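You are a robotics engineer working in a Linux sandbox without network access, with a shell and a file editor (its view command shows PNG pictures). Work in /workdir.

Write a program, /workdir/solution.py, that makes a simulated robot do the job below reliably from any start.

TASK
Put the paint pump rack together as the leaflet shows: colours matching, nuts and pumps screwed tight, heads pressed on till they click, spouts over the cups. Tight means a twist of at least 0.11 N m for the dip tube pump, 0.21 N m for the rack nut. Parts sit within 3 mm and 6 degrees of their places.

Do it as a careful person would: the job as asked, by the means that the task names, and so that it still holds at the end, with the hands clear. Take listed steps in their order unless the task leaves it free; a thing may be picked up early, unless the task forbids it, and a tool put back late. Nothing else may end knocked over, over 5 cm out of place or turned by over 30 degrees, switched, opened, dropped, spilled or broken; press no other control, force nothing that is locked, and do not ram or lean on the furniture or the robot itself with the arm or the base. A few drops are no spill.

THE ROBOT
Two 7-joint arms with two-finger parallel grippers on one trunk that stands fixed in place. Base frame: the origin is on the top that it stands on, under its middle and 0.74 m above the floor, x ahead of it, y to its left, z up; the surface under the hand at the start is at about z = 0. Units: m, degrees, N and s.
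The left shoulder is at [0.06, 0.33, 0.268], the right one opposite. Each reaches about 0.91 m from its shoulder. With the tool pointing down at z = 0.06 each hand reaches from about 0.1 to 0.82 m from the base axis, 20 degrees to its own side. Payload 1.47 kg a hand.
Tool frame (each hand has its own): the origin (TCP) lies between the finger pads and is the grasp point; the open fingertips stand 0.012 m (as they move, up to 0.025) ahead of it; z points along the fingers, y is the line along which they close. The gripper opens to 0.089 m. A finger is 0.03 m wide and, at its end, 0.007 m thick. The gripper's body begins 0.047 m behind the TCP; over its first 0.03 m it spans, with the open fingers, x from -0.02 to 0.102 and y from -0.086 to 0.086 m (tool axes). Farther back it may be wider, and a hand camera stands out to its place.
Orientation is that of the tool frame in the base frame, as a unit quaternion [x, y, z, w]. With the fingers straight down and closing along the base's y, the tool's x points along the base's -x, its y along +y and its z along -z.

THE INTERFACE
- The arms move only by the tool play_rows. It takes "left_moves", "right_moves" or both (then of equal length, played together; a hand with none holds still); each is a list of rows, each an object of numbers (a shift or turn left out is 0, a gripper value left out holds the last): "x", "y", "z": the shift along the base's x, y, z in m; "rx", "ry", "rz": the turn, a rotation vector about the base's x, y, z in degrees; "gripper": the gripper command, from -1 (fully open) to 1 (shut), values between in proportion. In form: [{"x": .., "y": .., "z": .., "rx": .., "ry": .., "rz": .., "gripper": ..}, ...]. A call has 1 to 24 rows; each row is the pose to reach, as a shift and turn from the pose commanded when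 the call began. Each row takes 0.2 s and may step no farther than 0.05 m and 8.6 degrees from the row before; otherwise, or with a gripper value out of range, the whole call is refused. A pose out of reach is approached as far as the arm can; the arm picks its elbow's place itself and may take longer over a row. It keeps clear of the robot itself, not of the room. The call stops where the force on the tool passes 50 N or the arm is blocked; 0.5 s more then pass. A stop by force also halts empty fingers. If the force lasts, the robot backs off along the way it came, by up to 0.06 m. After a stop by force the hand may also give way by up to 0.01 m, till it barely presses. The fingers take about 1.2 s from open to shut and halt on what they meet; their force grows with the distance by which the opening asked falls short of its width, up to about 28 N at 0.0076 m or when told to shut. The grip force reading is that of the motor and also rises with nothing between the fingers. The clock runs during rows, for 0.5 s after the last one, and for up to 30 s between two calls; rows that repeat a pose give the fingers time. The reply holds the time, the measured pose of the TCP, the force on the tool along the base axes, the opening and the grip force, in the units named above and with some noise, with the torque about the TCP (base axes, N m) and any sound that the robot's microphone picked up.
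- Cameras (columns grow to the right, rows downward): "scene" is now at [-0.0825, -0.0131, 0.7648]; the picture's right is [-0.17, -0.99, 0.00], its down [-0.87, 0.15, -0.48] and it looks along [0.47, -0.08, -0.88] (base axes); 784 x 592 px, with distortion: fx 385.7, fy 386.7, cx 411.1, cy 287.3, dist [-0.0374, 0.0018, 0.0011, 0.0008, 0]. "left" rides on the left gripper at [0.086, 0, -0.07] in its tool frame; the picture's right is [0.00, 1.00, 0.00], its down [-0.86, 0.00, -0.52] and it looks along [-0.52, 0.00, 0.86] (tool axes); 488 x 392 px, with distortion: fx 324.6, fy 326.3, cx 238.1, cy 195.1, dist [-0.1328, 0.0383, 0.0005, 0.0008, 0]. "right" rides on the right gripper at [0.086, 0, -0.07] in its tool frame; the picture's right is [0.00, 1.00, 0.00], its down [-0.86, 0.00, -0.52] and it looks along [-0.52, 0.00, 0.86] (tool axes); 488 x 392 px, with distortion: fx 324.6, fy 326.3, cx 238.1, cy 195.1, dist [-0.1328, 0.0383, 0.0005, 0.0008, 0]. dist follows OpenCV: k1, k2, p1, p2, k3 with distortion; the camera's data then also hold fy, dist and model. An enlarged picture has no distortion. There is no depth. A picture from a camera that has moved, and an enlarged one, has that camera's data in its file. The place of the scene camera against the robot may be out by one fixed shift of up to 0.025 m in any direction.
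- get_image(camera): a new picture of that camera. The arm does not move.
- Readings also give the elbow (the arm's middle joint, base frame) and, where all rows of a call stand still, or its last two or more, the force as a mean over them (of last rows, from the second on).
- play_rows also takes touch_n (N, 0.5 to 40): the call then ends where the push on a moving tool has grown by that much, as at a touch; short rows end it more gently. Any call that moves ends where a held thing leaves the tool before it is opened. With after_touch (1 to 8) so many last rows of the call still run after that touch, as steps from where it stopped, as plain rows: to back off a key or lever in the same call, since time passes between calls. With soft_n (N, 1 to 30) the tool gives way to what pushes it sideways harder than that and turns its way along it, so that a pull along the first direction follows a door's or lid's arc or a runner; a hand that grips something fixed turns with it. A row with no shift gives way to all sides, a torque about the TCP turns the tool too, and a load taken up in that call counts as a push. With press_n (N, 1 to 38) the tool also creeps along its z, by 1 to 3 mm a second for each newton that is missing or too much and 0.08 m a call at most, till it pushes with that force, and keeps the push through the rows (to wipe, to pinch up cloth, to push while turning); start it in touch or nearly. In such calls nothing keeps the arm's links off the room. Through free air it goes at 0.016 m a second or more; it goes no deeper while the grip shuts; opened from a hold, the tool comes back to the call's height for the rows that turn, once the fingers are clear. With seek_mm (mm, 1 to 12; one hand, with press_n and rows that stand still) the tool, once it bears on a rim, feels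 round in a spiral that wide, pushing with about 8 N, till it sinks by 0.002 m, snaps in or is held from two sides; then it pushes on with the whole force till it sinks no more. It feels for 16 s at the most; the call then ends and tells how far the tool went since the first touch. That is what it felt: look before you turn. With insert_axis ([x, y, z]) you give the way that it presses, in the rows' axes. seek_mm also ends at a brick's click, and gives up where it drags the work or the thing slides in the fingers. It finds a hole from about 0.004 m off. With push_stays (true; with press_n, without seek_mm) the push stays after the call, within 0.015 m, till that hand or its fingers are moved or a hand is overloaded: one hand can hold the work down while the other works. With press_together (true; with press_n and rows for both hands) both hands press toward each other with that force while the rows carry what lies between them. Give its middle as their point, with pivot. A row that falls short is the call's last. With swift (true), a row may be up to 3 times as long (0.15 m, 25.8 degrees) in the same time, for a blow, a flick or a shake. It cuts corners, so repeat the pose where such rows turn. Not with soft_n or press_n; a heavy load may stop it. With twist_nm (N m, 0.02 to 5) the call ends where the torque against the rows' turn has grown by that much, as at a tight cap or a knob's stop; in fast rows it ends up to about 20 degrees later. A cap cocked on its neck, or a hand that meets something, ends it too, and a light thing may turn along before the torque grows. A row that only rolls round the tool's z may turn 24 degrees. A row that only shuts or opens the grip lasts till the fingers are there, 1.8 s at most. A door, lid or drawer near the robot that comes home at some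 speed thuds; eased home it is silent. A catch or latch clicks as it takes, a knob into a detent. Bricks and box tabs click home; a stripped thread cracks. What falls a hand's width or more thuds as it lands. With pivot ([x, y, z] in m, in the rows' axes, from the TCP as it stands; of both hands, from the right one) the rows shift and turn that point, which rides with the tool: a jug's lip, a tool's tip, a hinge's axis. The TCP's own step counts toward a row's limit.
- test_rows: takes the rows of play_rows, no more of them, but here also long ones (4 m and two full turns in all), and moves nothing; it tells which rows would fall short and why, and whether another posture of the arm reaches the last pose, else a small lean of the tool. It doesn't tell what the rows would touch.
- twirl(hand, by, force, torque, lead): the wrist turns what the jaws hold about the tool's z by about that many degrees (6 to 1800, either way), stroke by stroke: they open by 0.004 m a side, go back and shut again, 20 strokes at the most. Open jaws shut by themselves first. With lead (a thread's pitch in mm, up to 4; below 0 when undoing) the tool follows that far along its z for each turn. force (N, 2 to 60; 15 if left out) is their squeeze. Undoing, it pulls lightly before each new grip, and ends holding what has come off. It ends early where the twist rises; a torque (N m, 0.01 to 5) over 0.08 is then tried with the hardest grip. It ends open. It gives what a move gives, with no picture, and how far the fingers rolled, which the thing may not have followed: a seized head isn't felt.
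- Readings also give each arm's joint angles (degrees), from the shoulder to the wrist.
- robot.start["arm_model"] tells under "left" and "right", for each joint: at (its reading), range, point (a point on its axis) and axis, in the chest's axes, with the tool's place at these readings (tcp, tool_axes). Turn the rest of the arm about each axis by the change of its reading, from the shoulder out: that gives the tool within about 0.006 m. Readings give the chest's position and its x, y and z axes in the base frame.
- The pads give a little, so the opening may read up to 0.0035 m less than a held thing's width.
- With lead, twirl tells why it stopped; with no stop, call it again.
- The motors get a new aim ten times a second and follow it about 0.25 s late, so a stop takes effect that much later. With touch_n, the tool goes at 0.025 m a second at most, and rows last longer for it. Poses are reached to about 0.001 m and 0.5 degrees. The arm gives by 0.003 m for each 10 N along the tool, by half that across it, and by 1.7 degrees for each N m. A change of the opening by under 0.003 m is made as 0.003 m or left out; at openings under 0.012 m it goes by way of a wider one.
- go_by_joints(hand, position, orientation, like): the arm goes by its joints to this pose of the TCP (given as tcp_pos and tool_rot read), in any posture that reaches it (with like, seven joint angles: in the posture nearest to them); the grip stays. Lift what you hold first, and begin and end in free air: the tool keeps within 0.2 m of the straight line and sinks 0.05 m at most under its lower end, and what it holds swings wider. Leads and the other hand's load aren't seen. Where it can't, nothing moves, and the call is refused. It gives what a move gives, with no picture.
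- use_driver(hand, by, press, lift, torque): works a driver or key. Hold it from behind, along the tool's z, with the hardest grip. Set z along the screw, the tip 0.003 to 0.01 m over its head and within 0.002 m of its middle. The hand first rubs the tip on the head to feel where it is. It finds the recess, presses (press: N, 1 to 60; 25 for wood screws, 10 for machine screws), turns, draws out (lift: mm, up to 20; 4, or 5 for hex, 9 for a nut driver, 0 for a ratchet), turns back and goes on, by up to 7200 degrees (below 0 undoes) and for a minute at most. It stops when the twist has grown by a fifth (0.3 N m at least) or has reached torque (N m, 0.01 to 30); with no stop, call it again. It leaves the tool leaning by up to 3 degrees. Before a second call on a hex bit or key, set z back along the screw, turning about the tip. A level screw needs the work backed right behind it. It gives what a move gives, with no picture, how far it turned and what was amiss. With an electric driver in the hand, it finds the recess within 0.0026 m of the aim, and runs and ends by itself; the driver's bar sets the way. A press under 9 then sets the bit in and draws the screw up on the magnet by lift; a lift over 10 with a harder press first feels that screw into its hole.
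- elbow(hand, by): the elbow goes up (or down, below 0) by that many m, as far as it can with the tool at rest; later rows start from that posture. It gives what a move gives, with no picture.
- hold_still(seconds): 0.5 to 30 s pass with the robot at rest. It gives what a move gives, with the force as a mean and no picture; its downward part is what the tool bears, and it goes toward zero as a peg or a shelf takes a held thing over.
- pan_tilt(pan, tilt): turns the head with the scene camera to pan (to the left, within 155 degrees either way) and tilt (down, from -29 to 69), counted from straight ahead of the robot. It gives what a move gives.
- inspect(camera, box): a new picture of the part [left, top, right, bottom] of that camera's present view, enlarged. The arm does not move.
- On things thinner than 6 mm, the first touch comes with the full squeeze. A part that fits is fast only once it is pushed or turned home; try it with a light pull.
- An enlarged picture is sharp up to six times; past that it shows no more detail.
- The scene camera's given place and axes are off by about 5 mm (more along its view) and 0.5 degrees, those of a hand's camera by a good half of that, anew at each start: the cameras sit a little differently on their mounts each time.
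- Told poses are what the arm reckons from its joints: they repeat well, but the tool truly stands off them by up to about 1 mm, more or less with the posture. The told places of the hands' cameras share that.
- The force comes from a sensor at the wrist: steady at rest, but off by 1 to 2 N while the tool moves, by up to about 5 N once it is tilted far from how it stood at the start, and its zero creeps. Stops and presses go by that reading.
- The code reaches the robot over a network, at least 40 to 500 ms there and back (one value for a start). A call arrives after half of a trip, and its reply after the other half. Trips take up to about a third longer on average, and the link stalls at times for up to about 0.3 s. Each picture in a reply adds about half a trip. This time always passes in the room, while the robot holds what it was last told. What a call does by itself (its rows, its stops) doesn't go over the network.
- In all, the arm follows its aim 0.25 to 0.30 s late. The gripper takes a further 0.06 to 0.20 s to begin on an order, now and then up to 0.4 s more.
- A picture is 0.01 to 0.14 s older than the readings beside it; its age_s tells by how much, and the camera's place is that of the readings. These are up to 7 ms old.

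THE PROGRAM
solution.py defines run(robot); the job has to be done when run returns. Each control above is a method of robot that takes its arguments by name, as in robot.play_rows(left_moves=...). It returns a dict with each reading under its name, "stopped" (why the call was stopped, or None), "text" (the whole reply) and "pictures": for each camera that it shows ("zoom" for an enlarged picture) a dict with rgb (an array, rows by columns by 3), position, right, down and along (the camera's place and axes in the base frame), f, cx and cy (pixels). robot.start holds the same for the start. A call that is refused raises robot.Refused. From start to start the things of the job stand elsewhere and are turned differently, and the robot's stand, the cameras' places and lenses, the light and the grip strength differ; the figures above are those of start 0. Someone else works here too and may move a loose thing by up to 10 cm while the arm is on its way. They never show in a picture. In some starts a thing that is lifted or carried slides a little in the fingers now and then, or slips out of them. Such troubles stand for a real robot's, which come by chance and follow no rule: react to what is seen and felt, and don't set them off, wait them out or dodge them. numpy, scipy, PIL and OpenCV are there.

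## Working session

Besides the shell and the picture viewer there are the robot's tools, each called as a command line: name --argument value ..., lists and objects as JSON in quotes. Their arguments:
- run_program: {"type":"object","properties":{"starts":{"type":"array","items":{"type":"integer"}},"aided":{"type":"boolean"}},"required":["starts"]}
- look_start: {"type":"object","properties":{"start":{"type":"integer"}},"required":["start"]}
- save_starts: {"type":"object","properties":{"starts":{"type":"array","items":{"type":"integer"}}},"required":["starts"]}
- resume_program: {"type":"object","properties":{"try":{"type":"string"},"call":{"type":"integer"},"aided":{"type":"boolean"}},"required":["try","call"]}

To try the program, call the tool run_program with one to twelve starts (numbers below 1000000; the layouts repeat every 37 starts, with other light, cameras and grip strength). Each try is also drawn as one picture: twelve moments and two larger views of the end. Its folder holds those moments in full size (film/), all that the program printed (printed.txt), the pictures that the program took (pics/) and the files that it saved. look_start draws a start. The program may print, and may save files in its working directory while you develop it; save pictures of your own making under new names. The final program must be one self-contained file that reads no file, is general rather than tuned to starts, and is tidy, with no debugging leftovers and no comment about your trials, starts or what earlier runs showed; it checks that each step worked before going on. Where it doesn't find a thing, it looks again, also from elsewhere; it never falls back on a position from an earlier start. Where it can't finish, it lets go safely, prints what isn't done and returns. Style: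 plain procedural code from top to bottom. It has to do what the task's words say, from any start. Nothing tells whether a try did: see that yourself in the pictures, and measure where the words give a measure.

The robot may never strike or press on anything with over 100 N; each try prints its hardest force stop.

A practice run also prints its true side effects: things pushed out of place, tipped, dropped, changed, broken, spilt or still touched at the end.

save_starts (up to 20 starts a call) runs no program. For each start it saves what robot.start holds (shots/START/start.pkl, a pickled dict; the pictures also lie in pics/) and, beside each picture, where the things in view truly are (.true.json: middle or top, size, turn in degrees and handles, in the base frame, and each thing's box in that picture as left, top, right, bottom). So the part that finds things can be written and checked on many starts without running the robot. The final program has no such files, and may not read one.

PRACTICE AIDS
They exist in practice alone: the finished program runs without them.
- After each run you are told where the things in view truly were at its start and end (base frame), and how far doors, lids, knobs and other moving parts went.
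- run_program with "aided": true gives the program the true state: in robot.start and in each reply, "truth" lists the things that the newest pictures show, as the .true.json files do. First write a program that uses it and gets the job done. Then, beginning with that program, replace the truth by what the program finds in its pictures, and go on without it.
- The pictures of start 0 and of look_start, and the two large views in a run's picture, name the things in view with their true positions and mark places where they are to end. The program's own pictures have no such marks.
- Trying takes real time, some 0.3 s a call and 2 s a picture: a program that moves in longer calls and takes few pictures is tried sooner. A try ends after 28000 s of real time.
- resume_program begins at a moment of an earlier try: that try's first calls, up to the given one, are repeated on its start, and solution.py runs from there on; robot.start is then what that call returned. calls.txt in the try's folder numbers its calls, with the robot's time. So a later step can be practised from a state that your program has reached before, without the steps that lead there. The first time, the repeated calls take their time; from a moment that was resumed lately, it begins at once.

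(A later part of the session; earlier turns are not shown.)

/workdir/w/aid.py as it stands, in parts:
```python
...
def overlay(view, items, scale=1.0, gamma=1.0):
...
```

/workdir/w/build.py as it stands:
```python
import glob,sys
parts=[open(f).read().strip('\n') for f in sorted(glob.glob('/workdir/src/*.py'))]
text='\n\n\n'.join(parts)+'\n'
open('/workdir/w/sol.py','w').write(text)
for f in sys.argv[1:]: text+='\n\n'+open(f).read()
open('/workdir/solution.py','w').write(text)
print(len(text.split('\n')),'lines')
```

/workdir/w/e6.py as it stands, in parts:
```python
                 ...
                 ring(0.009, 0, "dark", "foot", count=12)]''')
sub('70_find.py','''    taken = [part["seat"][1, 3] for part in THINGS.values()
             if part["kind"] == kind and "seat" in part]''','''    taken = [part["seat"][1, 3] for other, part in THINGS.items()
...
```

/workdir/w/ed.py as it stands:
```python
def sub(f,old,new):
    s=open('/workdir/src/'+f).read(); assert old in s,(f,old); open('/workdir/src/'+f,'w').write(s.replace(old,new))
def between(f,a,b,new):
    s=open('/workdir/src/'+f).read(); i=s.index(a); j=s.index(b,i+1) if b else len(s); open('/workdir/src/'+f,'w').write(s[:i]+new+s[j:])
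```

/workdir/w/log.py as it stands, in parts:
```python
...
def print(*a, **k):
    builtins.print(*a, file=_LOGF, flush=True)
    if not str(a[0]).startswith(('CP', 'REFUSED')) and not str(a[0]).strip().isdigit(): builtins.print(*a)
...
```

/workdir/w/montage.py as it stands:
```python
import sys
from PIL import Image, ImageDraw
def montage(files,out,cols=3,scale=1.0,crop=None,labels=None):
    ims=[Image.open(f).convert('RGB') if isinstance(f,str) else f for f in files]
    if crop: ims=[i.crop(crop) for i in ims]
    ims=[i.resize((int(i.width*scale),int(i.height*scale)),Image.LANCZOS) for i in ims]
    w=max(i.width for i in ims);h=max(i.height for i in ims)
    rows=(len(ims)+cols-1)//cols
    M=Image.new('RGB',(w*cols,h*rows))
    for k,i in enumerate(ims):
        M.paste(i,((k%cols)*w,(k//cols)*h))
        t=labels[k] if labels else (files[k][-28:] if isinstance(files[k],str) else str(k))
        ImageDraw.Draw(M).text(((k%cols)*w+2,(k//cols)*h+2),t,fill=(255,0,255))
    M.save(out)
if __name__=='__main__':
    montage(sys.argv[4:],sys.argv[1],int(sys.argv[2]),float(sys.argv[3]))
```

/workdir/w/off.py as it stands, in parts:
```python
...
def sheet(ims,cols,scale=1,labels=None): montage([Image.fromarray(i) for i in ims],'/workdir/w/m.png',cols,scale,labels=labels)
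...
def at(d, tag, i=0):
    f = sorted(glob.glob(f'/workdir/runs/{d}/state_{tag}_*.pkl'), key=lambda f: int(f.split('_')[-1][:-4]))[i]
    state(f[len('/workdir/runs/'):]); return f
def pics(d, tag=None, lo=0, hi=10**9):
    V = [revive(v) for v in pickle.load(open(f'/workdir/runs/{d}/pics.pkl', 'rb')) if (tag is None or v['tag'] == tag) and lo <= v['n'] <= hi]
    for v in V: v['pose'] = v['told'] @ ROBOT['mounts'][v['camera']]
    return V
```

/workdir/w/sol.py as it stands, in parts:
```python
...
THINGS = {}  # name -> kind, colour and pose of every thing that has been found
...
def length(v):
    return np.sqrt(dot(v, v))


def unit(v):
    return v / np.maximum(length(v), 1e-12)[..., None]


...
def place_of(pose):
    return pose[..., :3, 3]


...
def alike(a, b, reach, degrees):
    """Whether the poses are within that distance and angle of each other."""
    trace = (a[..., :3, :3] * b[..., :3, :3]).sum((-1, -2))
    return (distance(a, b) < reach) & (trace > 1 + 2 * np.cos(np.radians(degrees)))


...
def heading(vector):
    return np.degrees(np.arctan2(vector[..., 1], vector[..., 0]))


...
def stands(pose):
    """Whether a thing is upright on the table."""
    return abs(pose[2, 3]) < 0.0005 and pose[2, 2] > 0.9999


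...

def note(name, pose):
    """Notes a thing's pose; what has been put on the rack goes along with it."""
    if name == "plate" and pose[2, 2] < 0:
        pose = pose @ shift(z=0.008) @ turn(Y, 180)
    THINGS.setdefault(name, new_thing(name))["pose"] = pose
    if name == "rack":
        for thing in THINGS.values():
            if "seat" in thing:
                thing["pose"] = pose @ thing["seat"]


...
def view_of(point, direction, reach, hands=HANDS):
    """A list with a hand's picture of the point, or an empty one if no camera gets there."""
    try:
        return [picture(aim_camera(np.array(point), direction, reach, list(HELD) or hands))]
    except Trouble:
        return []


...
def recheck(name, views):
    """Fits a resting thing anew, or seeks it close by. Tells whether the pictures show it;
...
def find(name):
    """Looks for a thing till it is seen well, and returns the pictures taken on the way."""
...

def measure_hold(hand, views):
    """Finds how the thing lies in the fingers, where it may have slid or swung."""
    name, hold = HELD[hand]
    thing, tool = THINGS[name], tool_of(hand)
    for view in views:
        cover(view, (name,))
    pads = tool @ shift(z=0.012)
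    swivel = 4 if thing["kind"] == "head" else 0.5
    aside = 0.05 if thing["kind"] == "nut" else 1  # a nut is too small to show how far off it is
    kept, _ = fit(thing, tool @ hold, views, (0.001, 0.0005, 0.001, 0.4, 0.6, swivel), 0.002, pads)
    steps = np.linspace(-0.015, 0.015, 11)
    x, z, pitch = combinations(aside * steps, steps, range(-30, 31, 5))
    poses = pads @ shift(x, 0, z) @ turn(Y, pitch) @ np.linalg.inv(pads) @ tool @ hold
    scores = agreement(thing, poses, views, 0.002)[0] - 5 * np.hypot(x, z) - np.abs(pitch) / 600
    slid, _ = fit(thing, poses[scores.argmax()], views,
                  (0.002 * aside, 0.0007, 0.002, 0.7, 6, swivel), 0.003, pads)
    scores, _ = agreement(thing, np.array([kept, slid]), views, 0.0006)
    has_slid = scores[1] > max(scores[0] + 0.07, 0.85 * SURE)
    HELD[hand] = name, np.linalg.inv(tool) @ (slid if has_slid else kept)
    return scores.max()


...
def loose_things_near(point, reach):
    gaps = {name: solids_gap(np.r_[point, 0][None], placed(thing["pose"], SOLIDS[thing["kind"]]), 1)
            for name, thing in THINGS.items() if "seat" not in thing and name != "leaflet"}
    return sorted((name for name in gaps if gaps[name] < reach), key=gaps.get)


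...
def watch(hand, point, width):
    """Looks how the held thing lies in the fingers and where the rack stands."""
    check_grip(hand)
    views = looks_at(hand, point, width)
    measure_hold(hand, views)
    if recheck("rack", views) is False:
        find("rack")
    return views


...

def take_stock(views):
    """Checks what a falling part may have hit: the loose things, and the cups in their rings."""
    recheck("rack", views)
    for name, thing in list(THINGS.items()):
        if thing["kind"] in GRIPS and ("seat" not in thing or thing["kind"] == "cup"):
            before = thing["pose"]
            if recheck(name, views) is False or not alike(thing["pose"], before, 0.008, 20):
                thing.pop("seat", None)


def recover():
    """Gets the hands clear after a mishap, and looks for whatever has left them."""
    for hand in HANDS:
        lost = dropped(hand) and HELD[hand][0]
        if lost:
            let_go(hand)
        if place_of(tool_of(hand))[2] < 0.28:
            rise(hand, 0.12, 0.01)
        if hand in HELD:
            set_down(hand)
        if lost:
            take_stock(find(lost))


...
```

View /workdir/runs/042_start3012/film.png

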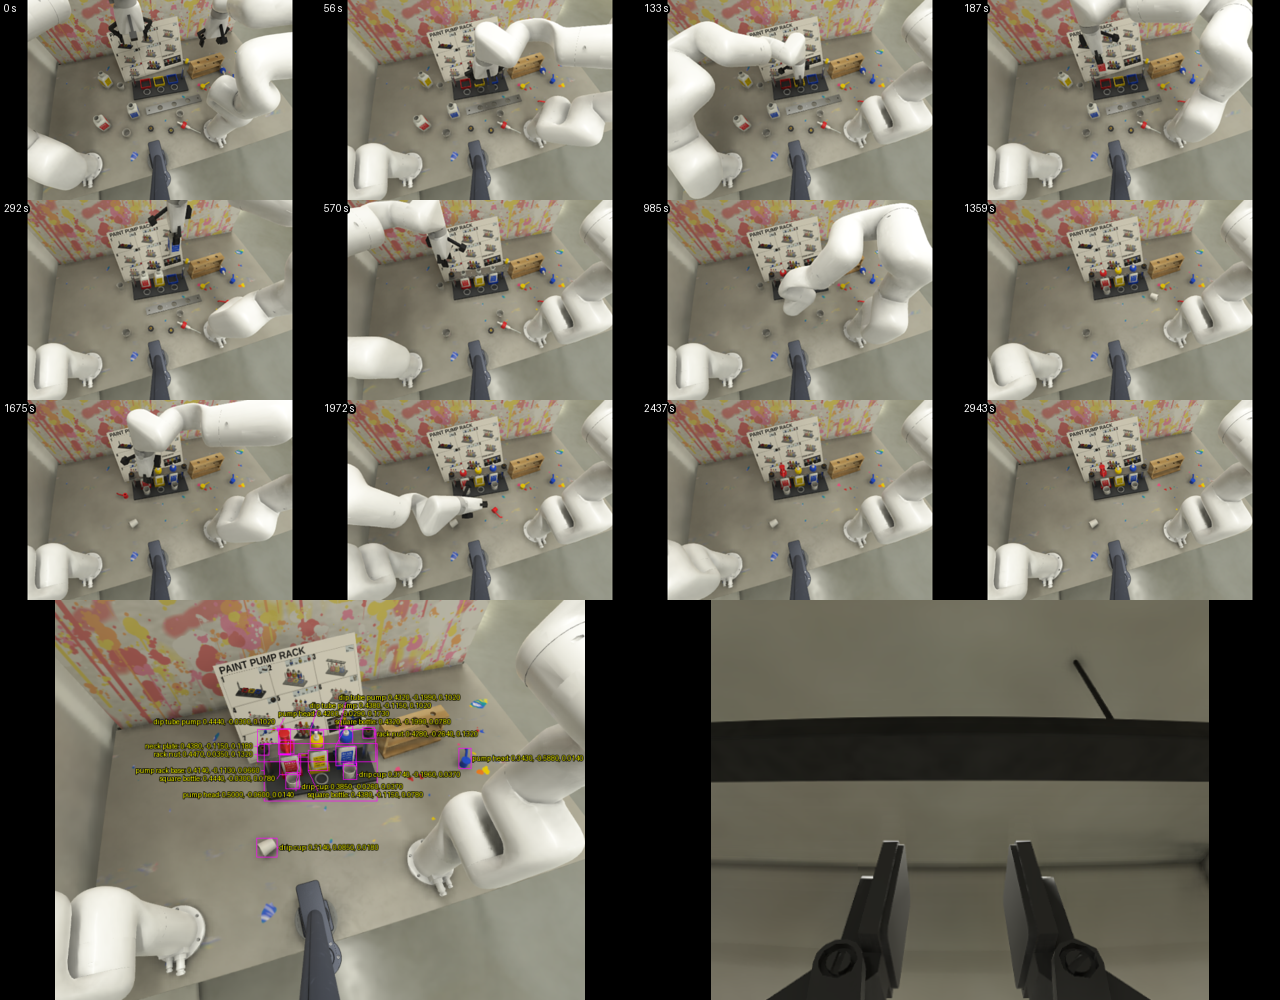

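```bash
cd /workdir/w; cat off.py; ls ../runs/042_start3012 | grep state; grep -n "cup" ../runs/041_start3012/log.txt | grep -E "DROP|found|truth|seat" | cut -c1-150; tail -3 ../runs/041_start3012/printed.txt | cut -c1-200
```

```text
import sys,pickle,os; sys.path.insert(0,'/workdir/w')
exec(open('/workdir/w/sol.py').read()); exec(open('/workdir/w/aid.py').read())
from PIL import Image
from montage import montage
def offline(s=0):
    class R: start=pickle.load(open(f'/workdir/shots/{s}/start.pkl','rb'))
    THINGS.clear();HELD.clear();wake(R)
import glob
def survey_data(d):
    TR,start=pickle.load(open(d+'/truth.pkl','rb'))
    class R: pass
    R.start=start;THINGS.clear();HELD.clear();wake(R)
    return TR,[revive(v) for v in pickle.load(open(d+'/pics.pkl','rb'))]
def sheet(ims,cols,scale=1,labels=None): montage([Image.fromarray(i) for i in ims],'/workdir/w/m.png',cols,scale,labels=labels)
def found(d):
    TR,_=survey_data(d);V,T,M=pickle.load(open(d+'/found.pkl','rb'));THINGS.update(T);ROBOT['mounts'].update(M)
    return TR,[revive(v) for v in V]
def crops(V,P,items,size=.09,px=150,limit=8):
    out=[]
    for v in V:
        uv=project(v,np.array([P]))[0];H,W=v['rgb'].shape[:2]
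        if not(0<uv[0]<W and 0<uv[1]<H) or (P-place_of(v['pose']))@v['pose'][:3,2]<0: continue
        s=px/(size*v['f']/np.linalg.norm(P-place_of(v['pose'])));I=overlay(v,items,s)
        out.append(cv2.getRectSubPix(I,(px,px),tuple(map(float,(uv+.5)*s-.5))))
    return (out+[np.zeros((px,px,3),np.uint8)]*limit)[:limit]
def load(d, state='survey'):
    d = '/workdir/runs/' + d
    t, h, r, c = pickle.load(open(f'{d}/state_{state}.pkl', 'rb')); THINGS.clear(); HELD.clear(); THINGS.update(t); HELD.update(h); ROBOT.update(r)
    V = [revive(v) for v in pickle.load(open(d + '/pics.pkl', 'rb'))]
    for v in V: v['pose'] = v['told'] @ ROBOT['mounts'][v['camera']]
    return V
def mounts(): return {c: rel(m, np.eye(4)) for c, m in ROBOT['mounts'].items()}
def residuals(thing, pose, views, reach=0.0015):
    rows, _ = looks(thing); out = []
    for k, v in enumerate(views):
        p, n, sh = outline(rows, (place_of(v['pose']) - place_of(pose)) @ pose[:3, :3]); P, N = carried(pose, p), rotated(pose, n)
        sh &= in_sight(v, P, project(v, P))
        if sh.sum() < 6: continue
        off, st, px = find_edges(v, P[sh], N[sh], rows[sh, 15:18], reach)
        out += [(k, i, o, s, *nn) for i, o, s, nn in zip(np.flatnonzero(sh), off, st, n[sh]) if s > 0.08]
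    return np.array(out), rows
def state(path):
    t, h, r, c = pickle.load(open('/workdir/runs/' + path, 'rb')); THINGS.clear(); HELD.clear(); THINGS.update(t); HELD.update(h); ROBOT.update(r)
def topmap(extra=(), name='/workdir/w/m.png', s=800):
    I = np.full((int(0.9 * s), int(1.5 * s), 3), 255, np.uint8); y0 = place_of(THINGS['rack']['pose'])[1]
    def draw(b, col):
        for x, y, z, r in b[np.argsort(b[:, 2])]: cv2.circle(I, (int((0.75 + y0 - y) * s), int((0.8 - x) * s)), max(int(r * s), 1), col, -1 if col != (0, 200, 0) else 1)
    for so in robot_solids(): draw(balls_in(so, 0.02), (200, 200, 200))
    for n, t in THINGS.items(): draw(balls_at(t['pose'], thing_balls(t['kind'])), {'red': (0, 0, 255), 'blue': (255, 0, 0), 'yellow': (0, 200, 230)}.get(t['colour'], {'stand': (100, 160, 200), 'plate': (150, 150, 150), 'leaflet': (220, 220, 180)}.get(t['kind'], (60, 60, 60))))
    for b in extra: draw(b, (0, 200, 0))
    cv2.imwrite(name, I); return I
def at(d, tag, i=0):
    f = sorted(glob.glob(f'/workdir/runs/{d}/state_{tag}_*.pkl'), key=lambda f: int(f.split('_')[-1][:-4]))[i]
    state(f[len('/workdir/runs/'):]); return f
def pics(d, tag=None, lo=0, hi=10**9):
    V = [revive(v) for v in pickle.load(open(f'/workdir/runs/{d}/pics.pkl', 'rb')) if (tag is None or v['tag'] == tag) and lo <= v['n'] <= hi]
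    for v in V: v['pose'] = v['told'] @ ROBOT['mounts'][v['camera']]
    return V
state_end_1275.pkl
state_recover_1003.pkl
state_recover_1062.pkl
state_recover_1088.pkl
state_recover_1114.pkl
state_recover_1140.pkl
state_recover_1166.pkl
state_recover_1193.pkl
state_recover_1219.pkl
state_recover_1245.pkl
state_recover_751.pkl
state_recover_869.pkl
state_red_head_695.pkl
state_red_head_784.pkl
state_red_head_894.pkl
state_yellow_head_1037.pkl
state_yellow_head_1063.pkl
state_yellow_head_1089.pkl
state_yellow_head_1115.pkl
state_yellow_head_1141.pkl
state_yellow_head_1167.pkl
state_yellow_head_1194.pkl
state_yellow_head_1220.pkl
state_yellow_head_1246.pkl
state_yellow_head_978.pkl
98:  1263   seat cup 1 ([-0.5, 0.7, 1.8], [1.5, 0.2, -0.0]) score 0.78 seen 1.64
102:  1300 DROP cup 2 travel [ 0.243 -0.186  0.142] [ 0.03 -0.    0.  ]
108:  1348   found cup 2 [ 0.296 -0.278  0.016] [-0.72 -0.69  0.1 ]
109:  1348   truth cup 2 err 0.3 [0.282, -0.292, 0.018] tilt 84
118:  1413   seat cup 2 ([-0.8, 0.2, 1.0], [0.1, 0.8, 0.0]) score 0.82 seen 2.38
122:  1448 DROP cup 3 travel [ 0.339 -0.021  0.159] [ 0.03 -0.06  0.  ]
128:  1516   found cup 3 [ 0.314 -0.048  0.016] [-0.99  0.01  0.12]
129:  1516   truth cup 3 err 0.6 [0.295, -0.048, 0.018] tilt 84
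136:  1569   seat cup 3 ([-0.8, 0.3, 0.6], [0.8, 0.6, 0.0]) score 0.66 seen 1.99
red head: the red head is not between the fingers as it should be
red head: the red head is not between the fingers as it should be
Not done: red head, yellow head, blue head.
```

```bash
cd /workdir/w; grep -n "recheck" ../runs/042_start3012/log.txt | cut -c1-120 | head -30; cat > t1.py <<'EOF'
exec(open('off.py').read())
at('042_start3012','yellow_head',2)
for n in ('rack','leaflet','yellow head'): print(n, place_of(THINGS[n]['pose']), heading(THINGS[n]['pose'][:3,0]))
V=pics('042_start3012',None,1037,1062)
print([(v['camera'],v['n']) for v in V])
sheet([overlay(v,[(THINGS['yellow head'],THINGS['yellow head']['pose'])],400/v['rgb'].shape[1]) for v in V[:9]],3)
EOF
python3 t1.py
```

```text
4:  1606   recheck red head True ([2.2, 1.7, -0.0], [0.0, 0.0, -0.4])
5:  1613   recheck red head True ([-1.9, -0.0, 0.0], [-0.0, -0.0, 0.0])
8:  1644   recheck red head True ([0.7, 1.9, -0.0], [-0.0, -0.0, 2.2])
19:  1750   recheck yellow head None ([0.0, 0.0, 0.0], [0.0, 0.0, 0.0])
20:  1750   recheck blue head None ([0.0, 0.0, -0.0], [-0.0, 0.0, 0.0])
22:  1750   recheck cup 3 False ([0.0, 0.0, 0.0], [-0.0, -0.0, 0.0])
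34:  1798   recheck red head True ([0.3, -0.4, -1.9], [-1.5, -0.3, -0.1])
37:  1831   recheck red head True ([1.0, 2.0, -1.7], [4.7, 1.7, 9.5])
47:  1886   recheck red head True ([-0.6, -2.5, -3.2], [25.0, -0.4, 1.7])
57:  1978   recheck blue head None ([0.0, 0.0, -0.0], [-0.0, 0.0, 0.0])
59:  1978   recheck cup 3 False ([-0.0, 0.0, 0.0], [-0.0, -0.0, -0.0])
65:  2005   recheck rack None ([-0.0, 0.0, 0.0], [-0.0, 0.0, 0.0])
68:  2029   recheck rack None ([-0.0, 0.0, 0.0], [-0.0, 0.0, 0.0])
70:  2041   recheck red head True ([-0.2, 1.0, -2.5], [-24.9, -2.0, -8.8])
71:  2041   recheck rack None ([-0.0, 0.0, 0.0], [-0.0, 0.0, 0.0])
73:  2053   recheck rack None ([-0.0, 0.0, 0.0], [-0.0, 0.0, 0.0])
83:  2129   recheck stand True ([2.1, -0.4, -0.0], [-0.0, -0.0, 0.3])
93:  2226   recheck blue head True ([2.2, -2.4, -0.0], [0.0, -0.0, -1.0])
95:  2226   recheck cup 3 False ([0.0, 0.0, -0.0], [-0.0, -0.0, -0.0])
96:  2226   recheck yellow head True ([0.3, -0.0, 0.9], [-2.2, -0.6, 0.3])
rack [ 0.4372 -0.1146  0.    ] -3.5202152276802092
leaflet [ 0.5306 -0.1109  0.    ] 6.300397707028761
yellow head [ 0.5068 -0.0375  0.0247] -107.98839835201056
[('left', 1037), ('left', 1039), ('left', 1041), ('left', 1043), ('left', 1046), ('right', 1052), ('right', 1055), ('left', 1062)]
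```

View /workdir/w/m.png

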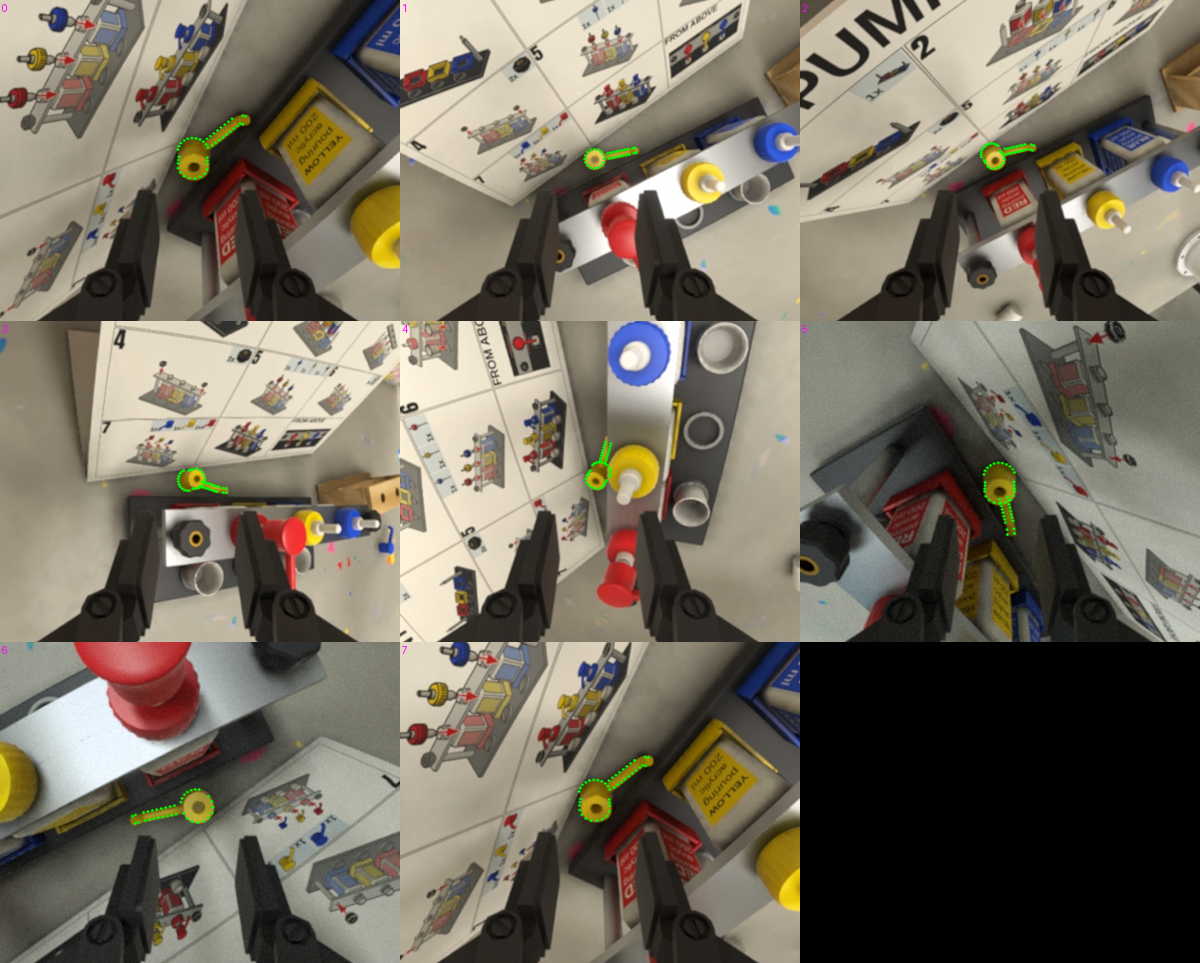

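```bash
cd /workdir/runs; grep -H "recheck.*False" 03[01]_*/log.txt 04[01]_*/log.txt | sed -E 's/\(\[.*//; s/\/log.txt//' | awk '{$2=""; print}' | sort | uniq -c | sort -k2 | head -60; grep -n "is False\|is not False\|is True" /workdir/src/*.py | cut -c1-140
```

```text
      1 031_start26:  recheck yellow head False
      1 040_start103:  recheck blue pump False
      1 040_start98:  recheck rack False
      1 041_start2005:  recheck blue pump False
      1 041_start2005:  recheck cup 1 False
      2 041_start2005:  recheck cup 2 False
      1 041_start2005:  recheck cup 3 False
      1 041_start2011:  recheck cup 1 False
      1 041_start2011:  recheck yellow pump False
      1 041_start2015:  recheck cup 1 False
      1 041_start2015:  recheck nut 1 False
      2 041_start2015:  recheck yellow pump False
      1 041_start3011:  recheck yellow head False
      1 041_start3015:  recheck nut 2 False
/workdir/src/85_handle.py:39:    if recheck(name, views) is False:
/workdir/src/85_handle.py:60:    if seen is not False and alike(THINGS[name]["pose"], before, 0.005, 15):
/workdir/src/85_handle.py:84:    if recheck("rack", views) is False:
/workdir/src/90_job.py:193:        if recheck("rack", views) is False:
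/workdir/src/90_job.py:292:            if recheck(name, views) is False or not alike(thing["pose"], before, 0.008, 20):
```

```bash
cd /workdir/runs; grep -B6 -A8 "recheck rack False" 040_start98/log.txt | cut -c1-170; grep -B3 -A3 "recheck blue pump False" 040_start103/log.txt | cut -c1-170; grep -B3 -A3 "recheck yellow head False" 031_start26/log.txt | cut -c1-170
```

```text
   292  plan plate relay z 0.000 tilt 0 None cpu 0.0
   292  plan plate relay z 0.018 tilt 0 None cpu 0.0
   292  plan blue pump relay z 0.019 tilt 90 ('left', 2.4, 0.014, 0.038, 'lean', 75, 'way', [0.0, 0.0, 0.03]) cpu 2.7
   326   set_down blue pump
   331   hold 0.32 ([0.9, -0.2, 1.0], [-0.4, 0.0, 0.1]) w 0.0381
   331    match rack 2 0.08 ([0.347, -0.005, 0.0], 0)
   331   recheck rack False ([0.0, -0.0, 0.0], [0.0, -0.0, 0.0])
   348  plan plate  ('left', 2.8, 0.014, 0.047, 'lean', 0, 'way', [0.0, 0.0, 0.03]) cpu 0.1
   376   hold 0.40 ([0.8, 0.1, -0.5], [-0.2, -0.2, -0.0]) w 0.0469
   382   hold 0.57 ([-0.1, -0.4, -0.2], [-0.2, 0.5, -0.0]) w 0.0469
   388   is_down True [-0.1, 0.0, 0.2] F [0.0, -0.7, -2.2] w 0.0469 
   391   seat plate ([-0.2, -0.2, 0.2], [0.0, 1.0, 0.1]) score 0.58 seen 2.22
CP nut_1 243 t 391.0 real 530
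   391  plan nut 1  ('left', 1.0, 0.014, 0.03, 'lean', 0, 'way', [0.0, 0.0, 0.03]) cpu 0.3
   397   recheck blue pump True ([-1.2, -1.6, -0.2], [-0.4, 0.4, -0.0])
  1485  plan yellow pump  ('right', 6.0, 0.014, 0.038, 'lean', 45, 'way', [0.0, 0.0, 0.03]) cpu 1.9
  1495   recheck yellow pump True ([3.6, 1.3, 0.3], [-0.8, 0.5, 0.1])
  1495    match blue pump 2 0.36 ([0.317, -0.004, 0.048], 76)
  1495   recheck blue pump False ([0.0, -0.0, 0.0], [-0.0, -0.0, -0.0])
  1505   recheck yellow pump True ([-2.8, -1.5, 0.3], [0.1, -0.1, 0.0])
REFUSED go_by_joints it found no way there; nothing moved
  1527   hold 0.53 ([-0.2, -0.0, 0.0], [0.3, -0.4, -0.0]) w 0.0373
  1808   seat red head ([0.4, -0.6, 0.2], [0.6, -0.8, -0.2]) score 0.78 seen 2.31
CP yellow_head 786 t 1807.5 real 1811
  1808  plan yellow head  ('right', 0.8, 0.014, 0.029, 'lean', 0, 'way', [0.0, 0.0, 0.03]) cpu 0.2
  1822   recheck yellow head False ([0.0, -0.0, 0.0], [-0.0, 0.0, -0.0])
  1828  plan yellow head  ('right', 0.9, 0.014, 0.029, 'lean', 0, 'way', [0.0, 0.0, 0.03]) cpu 0.2
  1834   recheck yellow head True ([32.2, -82.9, -0.0], [-0.0, 0.0, -11.8])
  1834  plan yellow head  ('right', 0.9, 0.014, 0.029, 'lean', 0, 'way', [0.0, 0.0, 0.03]) cpu 0.2
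```

```bash
cd /workdir/w; cat > e2.py <<'EOF'
from ed import *
sub('70_find.py', '''        note(name, pose)
    return score > least
''', '''        note(name, pose)
    return bool(score > least)
''')
sub('85_handle.py', '''    """Looks how the held thing lies in the fingers and where the rack stands."""
''', '''    """Looks how the held thing lies in the fingers and, over the rack, where that stands."""
''')
sub('85_handle.py', '''    measure_hold(hand, views)
    if recheck("rack", views) is False:
        find("rack")
''', '''    measure_hold(hand, views)
    over_rack = length((point - place_of(THINGS["rack"]["pose"]))[:2]) < 0.16
    if recheck("rack", views) is False and over_rack:
        find("rack")
''')
between('90_job.py', 'def take_stock', 'def recover', '''def take_stock(views):
    """Checks what a falling part may have hit: the loose things, and the cups in their rings."""
    recheck("rack", views)
    for name in loose_things_near(place_of(THINGS["rack"]["pose"]), 1):
        recheck(name, views)
    for name, cup in THINGS.items():
        if cup["kind"] == "cup" and "seat" in cup:
            before, front = cup["pose"], -THINGS["rack"]["pose"][:3, 0]
            views = view_of(place_of(before) + 0.03 * Z, unit(front + 2 * Z), 0.25)
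            if recheck(name, views) is False or not alike(cup["pose"], before, 0.008, 20):
                del cup["seat"]


''')
EOF
python3 e2.py; python3 build.py aid.py log.py; sed -n '/^def loose_things_near/,/^def look_round/p' sol.py
```

```text
2436 lines
def loose_things_near(point, reach):
    gaps = {name: solids_gap(np.r_[point, 0][None], placed(thing["pose"], SOLIDS[thing["kind"]]), 1)
            for name, thing in THINGS.items() if "seat" not in thing and name != "leaflet"}
    return sorted((name for name in gaps if gaps[name] < reach), key=gaps.get)


def look_round(hand, name):
```

```bash
cd /workdir/w; python3 - <<'EOF'
from ed import *
sub('90_job.py', '''    recheck("rack", views)
    for name in loose_things_near''', '''    for name in loose_things_near''')
EOF
python3 build.py aid.py log.py
```

```text
2435 lines
```

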